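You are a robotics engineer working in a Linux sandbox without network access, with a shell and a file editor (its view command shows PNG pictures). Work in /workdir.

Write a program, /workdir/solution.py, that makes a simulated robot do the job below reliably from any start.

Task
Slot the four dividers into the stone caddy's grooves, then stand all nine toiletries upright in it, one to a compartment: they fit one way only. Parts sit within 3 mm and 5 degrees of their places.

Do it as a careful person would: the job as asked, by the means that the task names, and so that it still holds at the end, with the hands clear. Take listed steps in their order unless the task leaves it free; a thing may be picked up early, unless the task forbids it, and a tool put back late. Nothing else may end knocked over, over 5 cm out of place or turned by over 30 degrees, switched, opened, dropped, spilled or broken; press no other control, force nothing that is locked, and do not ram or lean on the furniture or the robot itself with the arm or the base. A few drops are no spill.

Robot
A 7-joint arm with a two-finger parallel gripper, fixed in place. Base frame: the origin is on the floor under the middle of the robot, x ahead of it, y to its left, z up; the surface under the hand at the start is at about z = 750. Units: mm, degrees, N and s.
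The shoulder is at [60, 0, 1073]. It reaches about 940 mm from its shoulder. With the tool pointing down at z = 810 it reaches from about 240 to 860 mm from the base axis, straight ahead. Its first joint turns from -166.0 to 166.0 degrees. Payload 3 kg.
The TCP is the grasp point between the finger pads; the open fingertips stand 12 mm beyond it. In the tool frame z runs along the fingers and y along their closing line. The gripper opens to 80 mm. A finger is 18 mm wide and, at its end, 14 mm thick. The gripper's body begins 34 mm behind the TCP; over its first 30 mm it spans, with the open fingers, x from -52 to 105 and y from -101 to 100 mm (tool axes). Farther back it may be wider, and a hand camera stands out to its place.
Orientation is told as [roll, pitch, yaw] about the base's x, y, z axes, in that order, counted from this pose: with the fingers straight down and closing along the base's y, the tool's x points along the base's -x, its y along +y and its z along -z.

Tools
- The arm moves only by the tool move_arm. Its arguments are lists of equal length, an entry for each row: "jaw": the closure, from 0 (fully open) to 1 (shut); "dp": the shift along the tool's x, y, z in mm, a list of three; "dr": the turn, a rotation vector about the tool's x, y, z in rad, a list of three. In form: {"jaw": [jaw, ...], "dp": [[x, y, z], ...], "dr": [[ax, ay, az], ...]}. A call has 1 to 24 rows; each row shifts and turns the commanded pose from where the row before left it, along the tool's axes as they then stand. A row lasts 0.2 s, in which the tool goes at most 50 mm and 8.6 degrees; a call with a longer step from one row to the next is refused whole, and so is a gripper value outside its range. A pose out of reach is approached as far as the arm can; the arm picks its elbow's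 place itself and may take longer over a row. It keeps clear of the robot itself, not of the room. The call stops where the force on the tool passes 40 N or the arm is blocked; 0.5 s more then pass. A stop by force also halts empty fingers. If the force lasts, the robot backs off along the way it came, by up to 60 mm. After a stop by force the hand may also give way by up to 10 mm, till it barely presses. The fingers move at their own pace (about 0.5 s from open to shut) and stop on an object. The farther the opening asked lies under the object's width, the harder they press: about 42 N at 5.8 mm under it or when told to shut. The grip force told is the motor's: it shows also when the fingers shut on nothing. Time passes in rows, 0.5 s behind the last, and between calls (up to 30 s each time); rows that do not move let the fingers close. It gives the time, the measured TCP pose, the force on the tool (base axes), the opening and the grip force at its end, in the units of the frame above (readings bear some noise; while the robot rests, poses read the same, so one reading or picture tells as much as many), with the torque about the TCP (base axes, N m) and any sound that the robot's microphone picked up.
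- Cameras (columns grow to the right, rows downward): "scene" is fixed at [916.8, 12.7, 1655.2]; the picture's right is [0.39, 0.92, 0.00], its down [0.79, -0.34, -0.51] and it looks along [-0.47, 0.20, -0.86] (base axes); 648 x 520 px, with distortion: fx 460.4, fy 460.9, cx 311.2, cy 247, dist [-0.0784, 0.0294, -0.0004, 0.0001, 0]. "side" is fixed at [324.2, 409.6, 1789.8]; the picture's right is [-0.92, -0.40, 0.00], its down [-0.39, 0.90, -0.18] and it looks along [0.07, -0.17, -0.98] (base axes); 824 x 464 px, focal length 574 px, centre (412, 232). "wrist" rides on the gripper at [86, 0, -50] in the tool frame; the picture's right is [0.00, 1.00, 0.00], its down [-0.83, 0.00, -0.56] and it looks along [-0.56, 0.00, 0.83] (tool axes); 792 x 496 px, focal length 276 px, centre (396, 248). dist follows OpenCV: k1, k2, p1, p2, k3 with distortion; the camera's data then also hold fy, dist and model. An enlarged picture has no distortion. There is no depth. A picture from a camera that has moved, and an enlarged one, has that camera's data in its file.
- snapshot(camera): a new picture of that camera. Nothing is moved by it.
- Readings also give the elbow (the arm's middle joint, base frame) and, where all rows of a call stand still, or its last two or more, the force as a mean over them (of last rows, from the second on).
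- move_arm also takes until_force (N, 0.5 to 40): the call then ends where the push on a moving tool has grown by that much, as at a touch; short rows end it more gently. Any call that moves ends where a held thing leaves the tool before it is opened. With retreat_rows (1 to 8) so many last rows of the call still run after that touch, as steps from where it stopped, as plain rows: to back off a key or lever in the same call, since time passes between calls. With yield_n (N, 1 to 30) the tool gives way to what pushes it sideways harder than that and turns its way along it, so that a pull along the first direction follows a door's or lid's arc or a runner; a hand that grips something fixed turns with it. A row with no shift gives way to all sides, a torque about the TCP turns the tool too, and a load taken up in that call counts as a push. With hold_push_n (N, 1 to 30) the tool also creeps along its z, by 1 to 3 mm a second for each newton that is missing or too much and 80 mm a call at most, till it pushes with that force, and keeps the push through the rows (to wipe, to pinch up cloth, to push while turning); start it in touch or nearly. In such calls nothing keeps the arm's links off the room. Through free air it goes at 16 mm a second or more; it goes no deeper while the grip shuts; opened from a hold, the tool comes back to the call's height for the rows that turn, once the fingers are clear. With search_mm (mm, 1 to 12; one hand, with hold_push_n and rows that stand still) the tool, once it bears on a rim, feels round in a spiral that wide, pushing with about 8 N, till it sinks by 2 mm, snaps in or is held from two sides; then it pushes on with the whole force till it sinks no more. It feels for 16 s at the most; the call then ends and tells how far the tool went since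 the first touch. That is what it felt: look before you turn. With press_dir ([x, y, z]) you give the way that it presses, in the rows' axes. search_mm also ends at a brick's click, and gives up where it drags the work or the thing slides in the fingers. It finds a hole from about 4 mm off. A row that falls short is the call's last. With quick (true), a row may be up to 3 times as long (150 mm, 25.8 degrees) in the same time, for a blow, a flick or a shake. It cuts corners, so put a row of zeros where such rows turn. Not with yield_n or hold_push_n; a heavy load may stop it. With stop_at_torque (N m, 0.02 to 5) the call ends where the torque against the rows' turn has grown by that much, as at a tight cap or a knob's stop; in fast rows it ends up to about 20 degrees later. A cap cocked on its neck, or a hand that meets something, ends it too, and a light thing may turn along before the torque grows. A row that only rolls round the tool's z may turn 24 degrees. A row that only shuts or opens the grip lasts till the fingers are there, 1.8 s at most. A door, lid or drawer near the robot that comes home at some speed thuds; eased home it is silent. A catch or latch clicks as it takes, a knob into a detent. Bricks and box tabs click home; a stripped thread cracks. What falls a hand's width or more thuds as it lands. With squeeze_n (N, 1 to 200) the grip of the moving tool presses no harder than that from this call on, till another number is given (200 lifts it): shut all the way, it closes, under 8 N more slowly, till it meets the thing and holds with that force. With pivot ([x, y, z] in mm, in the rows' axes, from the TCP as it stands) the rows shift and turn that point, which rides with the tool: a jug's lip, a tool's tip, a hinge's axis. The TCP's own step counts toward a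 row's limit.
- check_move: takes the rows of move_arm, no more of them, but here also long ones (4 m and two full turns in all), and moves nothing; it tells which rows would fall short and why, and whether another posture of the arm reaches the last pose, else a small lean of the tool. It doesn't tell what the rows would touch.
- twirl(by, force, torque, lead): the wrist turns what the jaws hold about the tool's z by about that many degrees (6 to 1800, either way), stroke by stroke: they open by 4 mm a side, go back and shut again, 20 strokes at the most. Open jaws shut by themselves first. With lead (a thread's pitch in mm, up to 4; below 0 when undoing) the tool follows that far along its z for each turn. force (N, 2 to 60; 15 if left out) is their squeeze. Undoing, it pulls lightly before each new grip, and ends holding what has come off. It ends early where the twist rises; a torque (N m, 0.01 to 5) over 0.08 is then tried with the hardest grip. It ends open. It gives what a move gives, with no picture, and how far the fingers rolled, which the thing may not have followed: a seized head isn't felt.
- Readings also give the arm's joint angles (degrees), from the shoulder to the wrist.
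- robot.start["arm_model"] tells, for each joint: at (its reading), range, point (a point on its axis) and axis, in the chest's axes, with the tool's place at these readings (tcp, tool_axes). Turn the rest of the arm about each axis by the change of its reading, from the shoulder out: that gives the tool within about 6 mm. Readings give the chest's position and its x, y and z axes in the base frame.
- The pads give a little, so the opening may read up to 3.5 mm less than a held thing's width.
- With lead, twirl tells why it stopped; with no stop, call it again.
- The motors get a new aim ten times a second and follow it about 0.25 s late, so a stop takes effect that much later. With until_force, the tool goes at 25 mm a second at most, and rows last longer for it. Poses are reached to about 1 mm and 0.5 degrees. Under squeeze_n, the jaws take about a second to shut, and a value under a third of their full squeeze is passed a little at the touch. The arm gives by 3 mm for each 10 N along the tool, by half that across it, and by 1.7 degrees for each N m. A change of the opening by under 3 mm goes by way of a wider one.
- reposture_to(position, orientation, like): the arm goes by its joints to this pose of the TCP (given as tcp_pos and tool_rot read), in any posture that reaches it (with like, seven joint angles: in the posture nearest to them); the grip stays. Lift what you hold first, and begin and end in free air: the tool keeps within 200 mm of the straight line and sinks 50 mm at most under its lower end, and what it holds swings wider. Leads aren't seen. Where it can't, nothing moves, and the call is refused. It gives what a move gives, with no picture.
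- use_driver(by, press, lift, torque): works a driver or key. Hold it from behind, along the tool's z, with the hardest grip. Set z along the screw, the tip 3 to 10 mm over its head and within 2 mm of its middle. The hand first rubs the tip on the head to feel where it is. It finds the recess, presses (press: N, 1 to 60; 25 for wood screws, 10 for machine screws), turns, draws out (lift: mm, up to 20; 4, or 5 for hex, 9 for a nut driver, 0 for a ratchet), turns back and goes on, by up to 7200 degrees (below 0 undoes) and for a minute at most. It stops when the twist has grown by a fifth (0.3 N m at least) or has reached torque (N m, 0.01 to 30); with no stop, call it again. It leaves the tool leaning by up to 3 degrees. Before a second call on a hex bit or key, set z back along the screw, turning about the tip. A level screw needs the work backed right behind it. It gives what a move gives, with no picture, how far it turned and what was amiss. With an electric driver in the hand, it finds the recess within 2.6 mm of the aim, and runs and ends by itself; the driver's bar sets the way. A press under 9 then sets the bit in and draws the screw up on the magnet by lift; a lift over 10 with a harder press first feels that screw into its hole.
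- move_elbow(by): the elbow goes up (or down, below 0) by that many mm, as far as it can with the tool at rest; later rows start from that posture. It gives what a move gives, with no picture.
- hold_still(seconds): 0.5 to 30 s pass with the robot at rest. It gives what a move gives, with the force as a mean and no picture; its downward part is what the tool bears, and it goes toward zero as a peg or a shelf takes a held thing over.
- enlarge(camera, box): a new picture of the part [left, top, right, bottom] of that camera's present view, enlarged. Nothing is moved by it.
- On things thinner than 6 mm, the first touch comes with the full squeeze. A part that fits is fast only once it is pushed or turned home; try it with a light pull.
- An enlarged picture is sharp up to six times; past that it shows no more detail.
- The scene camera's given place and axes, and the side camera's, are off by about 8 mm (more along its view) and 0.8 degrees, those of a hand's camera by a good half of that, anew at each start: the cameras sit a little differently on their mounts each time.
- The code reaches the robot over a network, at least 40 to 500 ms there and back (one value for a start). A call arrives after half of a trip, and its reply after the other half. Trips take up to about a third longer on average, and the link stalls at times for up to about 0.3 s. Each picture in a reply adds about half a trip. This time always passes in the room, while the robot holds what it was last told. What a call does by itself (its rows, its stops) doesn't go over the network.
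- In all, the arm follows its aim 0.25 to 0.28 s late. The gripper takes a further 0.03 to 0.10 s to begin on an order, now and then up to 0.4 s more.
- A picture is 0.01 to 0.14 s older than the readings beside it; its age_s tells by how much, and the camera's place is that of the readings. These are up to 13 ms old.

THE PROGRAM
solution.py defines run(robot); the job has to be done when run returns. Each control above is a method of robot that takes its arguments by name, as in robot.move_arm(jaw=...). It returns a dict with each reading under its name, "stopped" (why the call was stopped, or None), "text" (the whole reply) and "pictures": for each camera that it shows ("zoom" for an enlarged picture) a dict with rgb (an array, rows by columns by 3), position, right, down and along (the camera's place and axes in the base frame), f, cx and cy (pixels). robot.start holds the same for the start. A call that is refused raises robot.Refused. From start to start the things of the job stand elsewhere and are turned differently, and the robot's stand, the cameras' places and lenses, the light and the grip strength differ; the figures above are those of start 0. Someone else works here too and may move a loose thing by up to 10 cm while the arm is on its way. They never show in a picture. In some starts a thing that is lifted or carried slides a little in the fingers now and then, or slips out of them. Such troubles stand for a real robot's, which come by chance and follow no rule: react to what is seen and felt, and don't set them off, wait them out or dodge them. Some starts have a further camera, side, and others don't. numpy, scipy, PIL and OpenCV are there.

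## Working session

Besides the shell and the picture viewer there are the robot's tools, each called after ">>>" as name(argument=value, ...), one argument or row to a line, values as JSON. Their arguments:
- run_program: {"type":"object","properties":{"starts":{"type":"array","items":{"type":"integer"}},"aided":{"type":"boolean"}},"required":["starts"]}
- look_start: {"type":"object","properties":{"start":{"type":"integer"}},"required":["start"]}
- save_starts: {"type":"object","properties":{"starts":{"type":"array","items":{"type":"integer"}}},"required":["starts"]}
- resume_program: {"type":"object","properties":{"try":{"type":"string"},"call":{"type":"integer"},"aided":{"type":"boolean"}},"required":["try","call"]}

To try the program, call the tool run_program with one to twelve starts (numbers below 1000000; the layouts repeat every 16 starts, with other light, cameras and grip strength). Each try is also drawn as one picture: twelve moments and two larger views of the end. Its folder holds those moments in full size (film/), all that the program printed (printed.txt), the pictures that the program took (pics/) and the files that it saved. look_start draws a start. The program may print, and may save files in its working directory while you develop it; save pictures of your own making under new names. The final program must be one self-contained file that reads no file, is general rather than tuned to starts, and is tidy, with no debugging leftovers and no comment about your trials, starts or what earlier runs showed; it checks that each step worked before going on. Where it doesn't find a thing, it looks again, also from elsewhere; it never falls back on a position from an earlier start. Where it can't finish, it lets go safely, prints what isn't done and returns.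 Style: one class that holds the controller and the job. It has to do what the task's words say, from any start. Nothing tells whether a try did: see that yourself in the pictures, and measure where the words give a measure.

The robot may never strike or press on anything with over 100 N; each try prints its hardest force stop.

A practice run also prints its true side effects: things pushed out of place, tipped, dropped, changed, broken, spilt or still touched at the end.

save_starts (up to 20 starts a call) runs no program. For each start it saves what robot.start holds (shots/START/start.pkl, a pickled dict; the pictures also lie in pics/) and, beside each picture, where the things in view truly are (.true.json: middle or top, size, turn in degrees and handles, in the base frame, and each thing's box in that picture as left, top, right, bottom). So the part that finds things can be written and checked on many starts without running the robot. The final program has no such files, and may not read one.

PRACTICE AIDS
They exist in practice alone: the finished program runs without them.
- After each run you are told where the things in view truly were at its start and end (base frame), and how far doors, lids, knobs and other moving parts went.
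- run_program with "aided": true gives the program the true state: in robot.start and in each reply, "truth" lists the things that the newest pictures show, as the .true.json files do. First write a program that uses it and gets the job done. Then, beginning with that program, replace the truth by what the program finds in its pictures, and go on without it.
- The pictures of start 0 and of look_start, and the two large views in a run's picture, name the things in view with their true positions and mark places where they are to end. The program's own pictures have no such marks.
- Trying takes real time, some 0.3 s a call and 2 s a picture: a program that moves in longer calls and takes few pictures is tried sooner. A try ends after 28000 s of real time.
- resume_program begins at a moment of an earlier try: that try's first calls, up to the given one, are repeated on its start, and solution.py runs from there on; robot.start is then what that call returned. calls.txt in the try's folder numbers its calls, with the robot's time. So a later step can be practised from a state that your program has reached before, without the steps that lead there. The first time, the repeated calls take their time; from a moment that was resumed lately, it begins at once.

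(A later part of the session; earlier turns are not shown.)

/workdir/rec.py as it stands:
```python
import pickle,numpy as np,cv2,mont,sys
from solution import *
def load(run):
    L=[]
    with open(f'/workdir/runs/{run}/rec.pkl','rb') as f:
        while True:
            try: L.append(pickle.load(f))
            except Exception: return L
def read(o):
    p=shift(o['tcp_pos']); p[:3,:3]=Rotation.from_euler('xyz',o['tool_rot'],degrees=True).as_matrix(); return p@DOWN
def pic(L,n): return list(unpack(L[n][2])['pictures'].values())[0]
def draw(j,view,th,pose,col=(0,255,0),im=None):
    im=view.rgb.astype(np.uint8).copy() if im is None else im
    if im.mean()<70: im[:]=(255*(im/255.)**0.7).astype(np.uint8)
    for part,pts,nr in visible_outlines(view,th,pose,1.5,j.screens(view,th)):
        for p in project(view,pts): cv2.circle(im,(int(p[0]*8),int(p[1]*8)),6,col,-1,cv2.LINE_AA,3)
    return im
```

>>> run_program(
  starts=[80,83,84,92],
  aided=true,
)

```text
start 80: the program ran to its end; ended at 232 s after 90 calls; force stops 0; side effects: none; picture: runs/020_start80/film.png
truly, at the start (base frame, mm): long divider middle [382.0, 227.0, 774.0], turned -45.0 degrees; short divider middle [524.0, 86.0, 774.0], turned 135.0 degrees; long divider middle [554.0, 115.0, 774.0], turned 135.0 degrees; short divider middle [412.0, 257.0, 774.0], turned -45.0 degrees; cold cream jar middle [797.0, 97.0, 784.0], turned -45.0 degrees; lip balm middle [268.0, 333.0, 791.0], turned -24.0 degrees; soap carton middle [337.0, 346.0, 794.0], turned 79.0 degrees; cotton bud box middle [661.0, 132.0, 799.0], turned 130.0 degrees; nail polish middle [722.0, 41.0, 799.0], turned 134.0 degrees; scent bottle middle [382.0, 439.0, 804.0], turned 110.0 degrees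; rose water bottle middle [772.0, 173.0, 810.0], turned -22.0 degrees; talc tin middle [495.0, 410.0, 816.0], turned -40.0 degrees; hair oil bottle middle [297.0, 516.0, 810.0], turned 166.0 degrees; stone caddy middle [569.0, 272.0, 779.0], turned -45.0 degrees; black work board middle [534.0, 237.0, 760.0], turned -45.0 degrees
truly, at the end (base frame, mm): long divider middle [382.0, 227.0, 774.0], turned -45.0 degrees; short divider middle [524.0, 86.0, 774.0], turned 135.0 degrees; long divider middle [554.0, 115.0, 774.0], turned 135.0 degrees; short divider middle [412.0, 257.0, 774.0], turned -45.0 degrees; cold cream jar middle [797.0, 97.0, 784.0], turned -45.0 degrees; lip balm middle [268.0, 333.0, 791.0], turned -24.0 degrees; soap carton middle [337.0, 346.0, 794.0], turned 79.0 degrees; cotton bud box middle [661.0, 132.0, 799.0], turned 130.0 degrees; nail polish middle [722.0, 41.0, 799.0], turned 134.0 degrees; scent bottle middle [382.0, 439.0, 804.0], turned 110.0 degrees; rose water bottle middle [775.0, -60.0, 778.0], turned 45.0 degrees; talc tin middle [495.0, 410.0, 816.0], turned -40.0 degrees; hair oil bottle middle [315.0, 498.0, 769.0], turned 105.0 degrees; mug middle [965.0, 46.0, 797.0], turned -80.0 degrees; saucer middle [1089.0, -63.0, 760.0], turned -45.0 degrees; black work board middle [534.0, 237.0, 760.0], turned -45.0 degrees
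truly, parts that move: right wardrobe door turns from 0 (shut) to 86 (open) degrees: 0 at the start, 0 to 0 on the way, 0 at the end
calls 90 pics 24 sim 231.0 real 244 cpu 94

start 83: the program ran to its end; ended at 901 s after 436 calls; force stops 0; side effects: none; picture: runs/020_start83/film.png
truly, at the start (base frame, mm): long divider middle [418.0, 262.0, 774.0], turned -45.0 degrees; short divider middle [559.0, 121.0, 774.0], turned 135.0 degrees; long divider middle [589.0, 151.0, 774.0], turned 135.0 degrees; short divider middle [448.0, 292.0, 774.0], turned -45.0 degrees; cold cream jar middle [704.0, 194.0, 784.0], turned 179.0 degrees; lip balm middle [456.0, 408.0, 791.0], turned 3.0 degrees; soap carton middle [445.0, 490.0, 794.0], turned -107.0 degrees; cotton bud box middle [823.0, 50.0, 790.0], turned 93.0 degrees; nail polish middle [786.0, 153.0, 799.0], turned 166.0 degrees; scent bottle middle [286.0, 453.0, 795.0], turned -130.0 degrees; rose water bottle middle [777.0, 255.0, 810.0], turned 28.0 degrees; talc tin middle [321.0, 545.0, 807.0], turned -15.0 degrees; hair oil bottle middle [386.0, 578.0, 810.0], turned -43.0 degrees; black work board middle [569.0, 272.0, 760.0], turned -45.0 degrees; stone caddy middle [605.0, 308.0, 779.0], turned -45.0 degrees
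truly, at the end (base frame, mm): long divider middle [418.0, 262.0, 774.0], turned -45.0 degrees; short divider middle [559.0, 121.0, 774.0], turned 135.0 degrees; long divider middle [589.0, 151.0, 774.0], turned 135.0 degrees; short divider middle [448.0, 292.0, 774.0], turned -45.0 degrees; cold cream jar middle [704.0, 194.0, 784.0], turned 179.0 degrees; lip balm middle [456.0, 408.0, 791.0], turned 3.0 degrees; soap carton middle [445.0, 490.0, 794.0], turned -107.0 degrees; cotton bud box middle [823.0, 50.0, 790.0], turned 93.0 degrees; nail polish middle [636.0, 258.0, 809.0], turned 135.0 degrees; scent bottle middle [286.0, 453.0, 795.0], turned -130.0 degrees; rose water bottle middle [573.0, 266.0, 820.0], turned 136.0 degrees; talc tin middle [321.0, 545.0, 807.0], turned -15.0 degrees; hair oil bottle middle [386.0, 578.0, 810.0], turned -43.0 degrees; stone caddy middle [605.0, 308.0, 779.0], turned -45.0 degrees; black work board middle [569.0, 272.0, 760.0], turned -45.0 degrees; kettle lid middle [809.0, 593.0, 925.0], turned 32.0 degrees
calls 436 pics 90 sim 901.1 real 659 cpu 126

start 84: the program ran to its end; ended at 1003 s after 408 calls; force stops 0; side effects: none; picture: runs/020_start84/film.png
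truly, at the start (base frame, mm): long divider middle [489.0, 192.0, 774.0], turned -45.0 degrees; short divider middle [630.0, 50.0, 774.0], turned 135.0 degrees; long divider middle [660.0, 80.0, 774.0], turned 135.0 degrees; short divider middle [518.0, 221.0, 774.0], turned -45.0 degrees; cold cream jar middle [753.0, 103.0, 784.0], turned -45.0 degrees; lip balm middle [579.0, 390.0, 791.0], turned 116.0 degrees; soap carton middle [379.0, 288.0, 794.0], turned 133.0 degrees; cotton bud box middle [817.0, 156.0, 799.0], turned 56.0 degrees; nail polish middle [858.0, -60.0, 790.0], turned -23.0 degrees; scent bottle middle [458.0, 515.0, 795.0], turned 145.0 degrees; rose water bottle middle [764.0, 380.0, 801.0], turned 137.0 degrees; talc tin middle [432.0, 402.0, 816.0], turned -110.0 degrees; hair oil bottle middle [508.0, 433.0, 819.0], turned -4.0 degrees; black work board middle [640.0, 202.0, 760.0], turned -45.0 degrees; stone caddy middle [675.0, 237.0, 779.0], turned -45.0 degrees
truly, at the end (base frame, mm): long divider middle [489.0, 192.0, 774.0], turned -45.0 degrees; short divider middle [630.0, 50.0, 774.0], turned 135.0 degrees; long divider middle [660.0, 80.0, 774.0], turned 135.0 degrees; short divider middle [518.0, 221.0, 774.0], turned -45.0 degrees; cold cream jar middle [753.0, 102.0, 784.0], turned -45.0 degrees; lip balm middle [579.0, 390.0, 791.0], turned 116.0 degrees; soap carton middle [379.0, 288.0, 794.0], turned 133.0 degrees; cotton bud box middle [818.0, 156.0, 799.0], turned 56.0 degrees; nail polish middle [707.0, 188.0, 809.0], turned -45.0 degrees; scent bottle middle [458.0, 515.0, 795.0], turned 145.0 degrees; rose water bottle middle [764.0, 380.0, 801.0], turned 137.0 degrees; talc tin middle [672.0, 223.0, 826.0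], turned 135.0 degrees; hair oil bottle middle [509.0, 433.0, 819.0], turned -4.0 degrees; stone caddy middle [675.0, 237.0, 779.0], turned -45.0 degrees; black work board middle [640.0, 201.0, 760.0], turned -45.0 degrees; kettle lid middle [880.0, 522.0, 925.0], turned 32.0 degrees
calls 408 pics 85 sim 1002.0 real 703 cpu 109

start 92: the program ran to its end; ended at 549 s after 268 calls; force stops 0; side effects: none; picture: runs/020_start92/film.png
truly, at the start (base frame, mm): long divider middle [489.0, 192.0, 774.0], turned -45.0 degrees; short divider middle [630.0, 50.0, 774.0], turned 135.0 degrees; long divider middle [660.0, 80.0, 774.0], turned 135.0 degrees; short divider middle [518.0, 221.0, 774.0], turned -45.0 degrees; cold cream jar middle [747.0, -72.0, 784.0], turned 161.0 degrees; lip balm middle [400.0, 474.0, 782.0], turned -71.0 degrees; soap carton middle [504.0, 299.0, 794.0], turned -94.0 degrees; cotton bud box middle [897.0, 8.0, 794.0], turned -134.0 degrees; nail polish middle [866.0, -76.0, 790.0], turned -154.0 degrees; scent bottle middle [443.0, 515.0, 795.0], turned -35.0 degrees; rose water bottle middle [828.0, 308.0, 801.0], turned -179.0 degrees; talc tin middle [570.0, 368.0, 816.0], turned 109.0 degrees; hair oil bottle middle [373.0, 298.0, 819.0], turned -11.0 degrees; right wardrobe door middle [215.0, 767.0, 1231.0], turned to 0.0 degrees (shut 0.0, open 86.0)
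truly, at the end (base frame, mm): long divider middle [489.0, 192.0, 774.0], turned -45.0 degrees; short divider middle [630.0, 50.0, 774.0], turned 135.0 degrees; long divider middle [660.0, 80.0, 774.0], turned 135.0 degrees; short divider middle [518.0, 221.0, 774.0], turned -45.0 degrees; cold cream jar middle [747.0, -72.0, 784.0], turned 161.0 degrees; lip balm middle [400.0, 474.0, 782.0], turned -71.0 degrees; soap carton middle [504.0, 299.0, 794.0], turned -94.0 degrees; cotton bud box middle [897.0, 8.0, 794.0], turned -134.0 degrees; nail polish middle [706.0, 187.0, 809.0], turned -44.0 degrees; scent bottle middle [443.0, 515.0, 795.0], turned -35.0 degrees; rose water bottle middle [450.0, 393.0, 810.0], turned 47.0 degrees; talc tin middle [570.0, 368.0, 816.0], turned 109.0 degrees; hair oil bottle middle [373.0, 298.0, 819.0], turned -11.0 degrees; stone caddy middle [675.0, 237.0, 779.0], turned -45.0 degrees; black work board middle [640.0, 202.0, 760.0], turned -45.0 degrees; kettle lid middle [880.0, 522.0, 925.0], turned 32.0 degrees
truly, parts that move: right wardrobe door turns from 0 (shut) to 86 (open) degrees: 0 at the start, 0 to 0 on the way, 0 at the end
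Setback the arm didn't get there (None)
calls 268 pics 58 sim 548.7 real 431 cpu 76
```

```bash
cd /workdir; for r in 80 83 84 92; do echo == $r; grep -E "GAP|DRAG|FREE|no way|no press|STOP|closely|Setback|SOUND" runs/020_start$r/out.txt | sed -E 's/ERR \[[^]]*\] ttilt [0-9]+//g; s/guess.*->/->/' | cut -c1-190; done
```

```text
== 80
#58 p19 t147 no way to lay hair
#90 p24 t231 no way to lay rose
#90 p24 t231 no way to lay 1 lip
== 83
#91 p24 t195 GAP 23.71974100819706
#91 p24 t195 DRAG rose water bottle [-121.3   -0.1   28.5] tilt 90.0 yaw -75.2  (array([-121.3,   -0.1,   69. ]), array([24.7,  0. ,  0. ]), 0) cpu 0
   #96 STOP stopped in row 7: touch F [-0.1, 0.0, 0.6] w 1.6
#107 p29 t228   closely rose water bottle True -> [-120.9   -0.    28.8] tilt 90.0 yaw 132.8  True
#107 p29 t228 GAP 23.305121163194087
#107 p29 t228 DRAG rose water bottle [-120.9   -0.    28.8] tilt 90.0 yaw 132.8  (array([-120.9,   -0. ,   69.3]), array([24.3, -0. ,  0. ]), 0) cpu 0
   #112 STOP stopped in row 8: touch F [-0.9, -0.4, 1.2] w 1.1
#123 p34 t267   closely rose water bottle True -> [-121.1    0.    28.7] tilt 90.0 yaw 167.9  True
#123 p34 t267 FREE
#230 p51 t464 no way to lay 1 lip
#291 p61 t616 GAP 23.99918364060518
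#291 p61 t616 DRAG nail polish [-123.7   -0.3   18.6] tilt 90.0 yaw -0.3  (array([-123.7,   -0.3,   49.1]), array([25., -0.,  0.]), 0) cpu 0
   #297 STOP stopped in row 8: touch F [0.1, 0.4, -1.0] w 1.9
#309 p66 t658   closely nail polish True -> [-123.5   -0.3   18.6] tilt 90.0 yaw -0.2  True
#309 p66 t658 GAP 23.880888761948896
#309 p66 t658 DRAG nail polish [-123.5   -0.3   18.6] tilt 90.0 yaw -0.2  (array([-123.5,   -0.3,   49.1]), array([24.9, -0. ,  0. ]), 0) cpu 0
   #315 STOP stopped in row 8: touch F [0.5, 0.2, 0.7] w 2.3
#326 p71 t698   closely nail polish True -> [-123.6   -0.2   18.7] tilt 90.0 yaw -0.2  True
#326 p71 t698 FREE
== 84
#28 p14 t75 no way to lay 1 lip
#91 p24 t244 GAP 23.470125536711095
#91 p24 t244 DRAG nail polish [-123.     0.3   18.5] tilt 90.0 yaw 179.6  (array([-123. ,    0.3,   49. ]), array([24.5, -0. ,  0. ]), 0) cpu 0
   #97 STOP stopped in row 8: touch F [-0.9, 0.4, 0.4] w 1.8
#109 p29 t295   closely nail polish True -> [-119.5    0.9   18.7] tilt 90.0 yaw -0.7  True
#109 p29 t295 GAP 20.016446399210224
#109 p29 t295 DRAG nail polish [-119.5    0.9   18.7] tilt 90.0 yaw -0.7  (array([-119.5,    0.9,   49.2]), array([21., -0.,  0.]), 0) cpu 0
   #114 STOP stopped in row 7: touch F [-0.2, 0.0, -0.2] w 0.8
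#125 p34 t340   closely nail polish True -> [-115.3    1.6   18.6] tilt 90.0 yaw -0.6  True
#125 p34 t340 FREE
#298 p63 t750 GAP 23.777905751922134
#298 p63 t750 DRAG talc tin [-127.4    0.3   28.6] tilt 90.0 yaw -135.5  (array([-127.4,    0.3,   69.1]), array([24.8, -0. ,  0. ]), 0) cpu 0
   #304 STOP stopped in row 6: touch F [-0.7, 0.2, 0.1] w 1.1
#315 p68 t794   closely talc tin True -> [-126.3    0.2   28.6] tilt 90.0 yaw 1.3  True
#315 p68 t794 GAP 22.607814242618133
#315 p68 t794 DRAG talc tin [-126.3    0.2   28.6] tilt 90.0 yaw 1.3  (array([-126.3,    0.2,   69.1]), array([23.6, -0. ,  0. ]), 0) cpu 0
   #321 STOP stopped in row 6: touch F [0.3, -0.5, 0.1] w 2.2
#332 p73 t836   closely talc tin True -> [-126.2    0.4   28.7] tilt 90.0 yaw 6.7  True
#332 p73 t836 FREE
== 92
Setback the arm didn't get there (None)
#70 p23 t152 no way to lay 1 lip
#130 p33 t289 GAP 24.26108106855041
#130 p33 t289 DRAG nail polish [123.8  -0.2  18.5] tilt 90.0 yaw -0.1  (array([123.8,  -0.2,  49. ]), array([-25.3,  -0. ,   0. ]), 0) cpu 0
   #136 STOP stopped in row 7: touch F [0.5, -0.2, -0.8] w 2.7
#147 p38 t328   closely nail polish True -> [115.2   0.7  18.6] tilt 90.0 yaw -1.1  True
#147 p38 t328 GAP 15.678288720893619
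#147 p38 t328 DRAG nail polish [115.2   0.7  18.6] tilt 90.0 yaw -1.1  (array([115.2,   0.7,  49.1]), array([-16.7,   0. ,   0. ]), 0) cpu 0
   #152 STOP stopped in row 7: touch F [-0.8, 0.4, -0.6] w 1.2
#163 p43 t366   closely nail polish True -> [113.    0.6  18.9] tilt 90.0 yaw -1.7  True
#163 p43 t366 FREE
```

```bash
cd /workdir; ls; wc -l src/*.py; cat build.sh; cat ed.py; cat f.sh; cat /tmp/q.py
```

```text
base.py
build.sh
calib.pkl
chk.py
data
dev_tail.py
ds.py
ed.py
exp1.py
f.sh
harvest.py
main.py
mkcl.py
mkho.py
mkov.py
mont.py
pics
rec.py
runs
shapefit.py
shots
show.py
sol_007.py
sol_008.py
solution.py
src
src_v1
src_v2
src_v3
src_v4
start0
syn.sh
t_a.py
t_arm.py
t_b.py
t_case.py
t_dbg.py
t_drop.py
t_h2.py
t_h3.py
t_hold.py
t_lab.py
t_plan.py
t_prop.py
t_see.py
t_see2.py
t_slide.py
t_stat.py
tab.py
v
vis0.py
   340 src/a_geom.py
   310 src/b_vision.py
   625 src/c_see.py
   585 src/d_plan.py
   212 src/e_job.py
  2072 total
#!/bin/bash
# ./build.sh final | ./build.sh ["dict(divider=.3,toiletry=.3,seed=1)"]
cd /workdir; cat src/[a-z]_*.py > main.py
if [ "$1" = final ]; then cp main.py solution.py; else cat main.py dev_tail.py > solution.py; echo "CFG = ${1:-{\}}" >> solution.py; fi
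A,B,C,D,E=['src/%s.py'%n for n in ('a_geom','b_vision','c_see','d_plan','e_job')]
def sub(f,a,b,n=1):
    s=open(f).read(); assert s.count(a)==n,(f,a,s.count(a)); open(f,'w').write(s.replace(a,b))
def cut(f,a,b,new):
    "replace from a up to (not including) b"
    s=open(f).read(); assert s.count(a)==1,(f,a,s.count(a)); i=s.index(a); k=s.index(b,i+1) if b else len(s); open(f,'w').write(s[:i]+new+s[k:])
f () 
{ 
    grep -v -E "caddy support|^      [a-z]|  refit|calib|^cfg" runs/$1/out.txt | cut -c1-${2:-200}
}
import sys; sys.path.insert(0,'/workdir')
from rec import *
from main import *
np.set_printoptions(precision=0,suppress=True,linewidth=200)
L=load(sys.argv[1])
for n in range(int(sys.argv[2]),int(sys.argv[3])):
    name,k,o=L[n]
    if name=='move_arm': print(n,len(k['jaw']),np.array(o['tcp_pos']),np.array(o['tool_rot']),'J',np.array(o['joint angles']),'E',np.array(o['elbow']),'t%.0f'%o['time'],(o['stopped'] or '')[:60])
    else: print(n,name)
```

```bash
cd /workdir; cat src/e_job.py
```

```text
    # ------------------------------------------------------------ handling

    def pick_up(self, move):
        """Take hold of a thing.  Returns False if a last look shows that something has changed."""
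        thing = move.thing
        self.set_opening(FULL_OPENING)
        self.travel(thing.pose @ move.approach)
        if not self.review(thing):
            return False
        tool = thing.pose @ move.approach
        way_out = -pointing_down(tool[:3, 1])[:3, 2]
        clear = shift(way_out * (((apply(thing.pose, thing.skin) - tool[:3, 3]) @ way_out).max() + 20))
        thing.fumbles.append(tool)
        self.set_opening(move.opening)
        self.follow([raised(clear @ tool, max(self.aim[2, 3] - (clear @ tool)[2, 3], 0))])
        if not (self.follow([clear @ tool], 15, until_force=6) and self.still_there(thing)
                and self.follow([shift(6 * way_out) @ tool], 15, until_force=6)):
            raise RuntimeError(f"the {thing.name} isn't clear to take where it was seen")
        self.trim, idle = np.zeros(3), None
        for distance in (4.2, 2.8, 1.4, 0):
            self.creep(shift(distance * way_out) @ tool)
            idle = self.wrench if idle is None else idle
            if (self.wrench - idle)[2] > 2:
                break
        self.set_opening(0)
        square_on = np.allclose(move.approach @ move.hold, np.eye(4), atol=0.01)
        if self.width < DIVIDER_THICKNESS / 2 or abs(self.width - move.width + 1) > (3 if square_on else 7):
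            thing.pose, thing.lost_at = None, thing.pose
            raise RuntimeError(f"the fingers didn't close on the {thing.name}")
        self.held = thing
        if not self.note_hold(move.hold, square_on):
            self.held, thing.pose, thing.lost_at = None, None, thing.pose
            raise RuntimeError(f"the {thing.name} doesn't sit in the fingers as it should")
        thing.fumbles.clear()
        for other in self.things:
            other.doubted_at = None
        return True

    def lower(self, target):
        """Lower the held thing in short steps, giving way where it rubs, and stepping aside where
        it catches.  Tells if it has come to stand."""
        thing, aside = self.held, np.zeros(3)
        entry = RIM - FLOOR if self.ground(apply(target, thing.middle)) > self.caddy[2, 3] else 0

        def tool_at(height):
            return shift(aside + height * UP) @ target @ inv(self.hold)

        self.follow([tool_at(max(self.aim[2, 3] - tool_at(0)[2, 3], entry + 13))])
        if not self.follow([tool_at(entry + 12)], 10, until_force=6):
            return False
        self.trim, idle, hops = np.zeros(3), [], 0
        for height in (entry + 9.5, entry + 7, entry + 4.5):
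            self.creep(tool_at(height))
            idle.append(self.wrench)
        while hops < 9:
            height -= 3 if 4.5 < height < entry - 5 else 1.4
            self.creep(tool_at(height))
            force, torque = np.split(self.wrench - np.median(idle, 0), 2)
            sideways, points = force * (1, 1, 0), apply(thing.pose, thing.skin)
            foot = np.r_[points[:, :2].mean(0), points[:, 2].min()]
            tipping = np.cross(UP, torque - np.cross(foot - self.tool[:3, 3], force) / 1000)
            self.trim += 0.15 * sideways
            aside += 0.08 * sideways * (norm(sideways) > 0.8)
            left = thing.pose[2, 3] - target[2, 3]
            if force[2] < 2.2 + 0.3 * hops + 0.8 * norm(sideways) and norm(tipping) < 0.15:
                if height < -9:
                    return not entry and self.touch_down()
                continue
            centred = not thing.round or norm((thing.pose - target)[:2, 3]) < 1.6
            if not entry or (left < 2.5 and centred) or (left < 9 and hops > 3):
                return True
            hops += 1
            if left > 2.5:
                aside -= 0.7 * unit(tipping) * ramp(norm(tipping), 0.02, 0.07)
            if left > entry - 4 and hops > 2:
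                aside += apply(turn("z", 137 * hops), (0.35 * hops, 0, 0))
            height = left + 2.5
            self.creep(tool_at(height))
        return False

    def set_down(self, move):
        """Carry the held thing to its target and let go of it there."""
        thing, failures = self.held, 0
        for _ in range(6):
            self.travel(move.target @ inv(self.hold))
            edgewise = thing.notches and self.width > DIVIDER_HEIGHT / 2
            seen = self.check_hold(0.07 if failures or edgewise else 0.18)
            slide = self.hold @ inv(move.hold)
            swing = norm(turn_of(slide))
            if norm(slide[:3, 3]) > 4 or swing > 4 or (move.exact and not seen):
                move = self.plan(thing, self.present_grip(move.exact and seen and swing < 8))
                if move is None or move.blockers:
                    raise RuntimeError(f"the {thing.name} has shifted too far in the fingers")
            elif self.lower(move.target):
                self.let_go(move.target)
                return
            elif (failures := failures + 1) == 2:
                break
        raise RuntimeError(f"the {thing.name} doesn't go into its place")

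    def let_go(self, target):
        """Open the fingers a little, rise, and see where the thing has come to rest."""
        thing, self.held = self.held, None
        thing.pose = target
        cost = self.crowding(self.tool, self.width + 2 * RELEASE_SLACK, self.obstacles(thing))[0]
        self.set_opening(self.width + 0.7 + RELEASE_SLACK * (2 if cost < 4 else 1))
        self.rise()
        self.set_opening(FULL_OPENING)
        merit, thing.pose = self.refit(thing, [self.picture(apply(target, thing.skin))], 3)
        if merit < CONFIRMED or any(self.levelled(thing, pose) is None for pose in (target, thing.pose)):
            thing.pose, thing.lost_at = None, target
            self.study_closely(thing, target)

    def drag(self, thing):
        """Press on a thing with the shut fingers and draw it out of a tight place.  Tells if there
        was a way to."""
        drag = self.best_drag(thing) if len(thing.strokes) < 8 and thing.pose[2, 2] < 0.95 else None
        if drag is None:
            return False
        thing.strokes.append(drag.stroke)
        self.travel(drag.tool)
        if self.review(thing):
            self.set_opening(2)
            thing.pose, thing.lost_at = None, shift(drag.stroke) @ thing.pose
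            if self.follow([raised(drag.tool, 6)], 15, until_force=6):
                self.follow([raised(drag.tool, -4)], 1, until_force=1.5)
                self.follow([shift(drag.stroke) @ self.aim], 3, hold_push_n=4)
            self.aim = self.tool
            self.rise()
            self.set_opening(FULL_OPENING)
            self.study_closely(thing, thing.lost_at)
        return True

    def put_aside(self):
        """Put what is held down at a spare spot."""
        self.rise()
        self.check_hold()
        move = self.plan(self.held, self.present_grip(False))
        if move is not None and not move.blockers:
            self.set_down(move)

    def touch_down(self):
        """Sink slowly till the held thing or the hand meets something.  Tells if they did."""
        return not self.follow([raised(self.aim, TABLE_Z - self.aim[2, 3])], 2.5, until_force=3)

    def put_down_here(self):
        self.touch_down()
        self.let_go(self.held.pose)

    def withdraw(self):
        self.set_opening(max(self.width + RELEASE_SLACK, FULL_OPENING * (1 - self.jaw)))
        self.rise()

    def recover(self):
        """After a setback: put down what is held, and get the hand clear."""
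        for remedy in (self.put_aside, self.put_down_here, self.withdraw, self.withdraw):
            try:
                if (self.held is None) == (remedy == self.withdraw):
                    remedy()
            except Exception as setback:
                print(f"Setback: {setback}.")

    # ------------------------------------------------------------ the job

    def advance(self, thing):
        """Make one move toward putting a thing in its place.  Tells if there was one to make."""
        if not thing.way_known and thing.notches:
            self.study_closely(thing, thing.pose)
        elif not thing.way_known and self.levelled(thing, thing.pose) is not None:
            self.study_label(thing)
        move = self.next_move(thing)
        if move is None:
            return self.drag(thing)
        if self.pick_up(move):
            self.set_down(move)
        return True

    def put_away(self, thing):
        """Work on a thing till it is seen in its place.  Tells if it got there."""
        unsure, lost = False, 0
        for _ in range(24):
            if self.reply["time"] > TIME_ALLOWED:
                break
            try:
                if unsure or len(self.missing()) > lost:
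                    self.survey()
                    unsure, lost = False, len(self.missing())
                if thing.pose is None or self.seated(thing) or not self.advance(thing):
                    break
            except Exception as setback:
                print(f"Setback: {setback}.")
                self.recover()
                unsure = True
        return self.seated(thing)

    def run(self):
        if not self.find_caddy():
            print("Not done: the caddy wasn't found.")
            return
        for _ in range(3):
            if all(self.put_away(thing) for thing in self.dividers):
                for thing in self.toiletries:
                    self.put_away(thing)
            if all(self.seated(thing) for thing in self.things):
                print("Done: four dividers and nine toiletries are in the caddy.")
                return
        print("Not in the caddy:", ", ".join(t.name for t in self.things if not self.seated(t)))


def run(robot):
    CaddyJob(robot).run()
```

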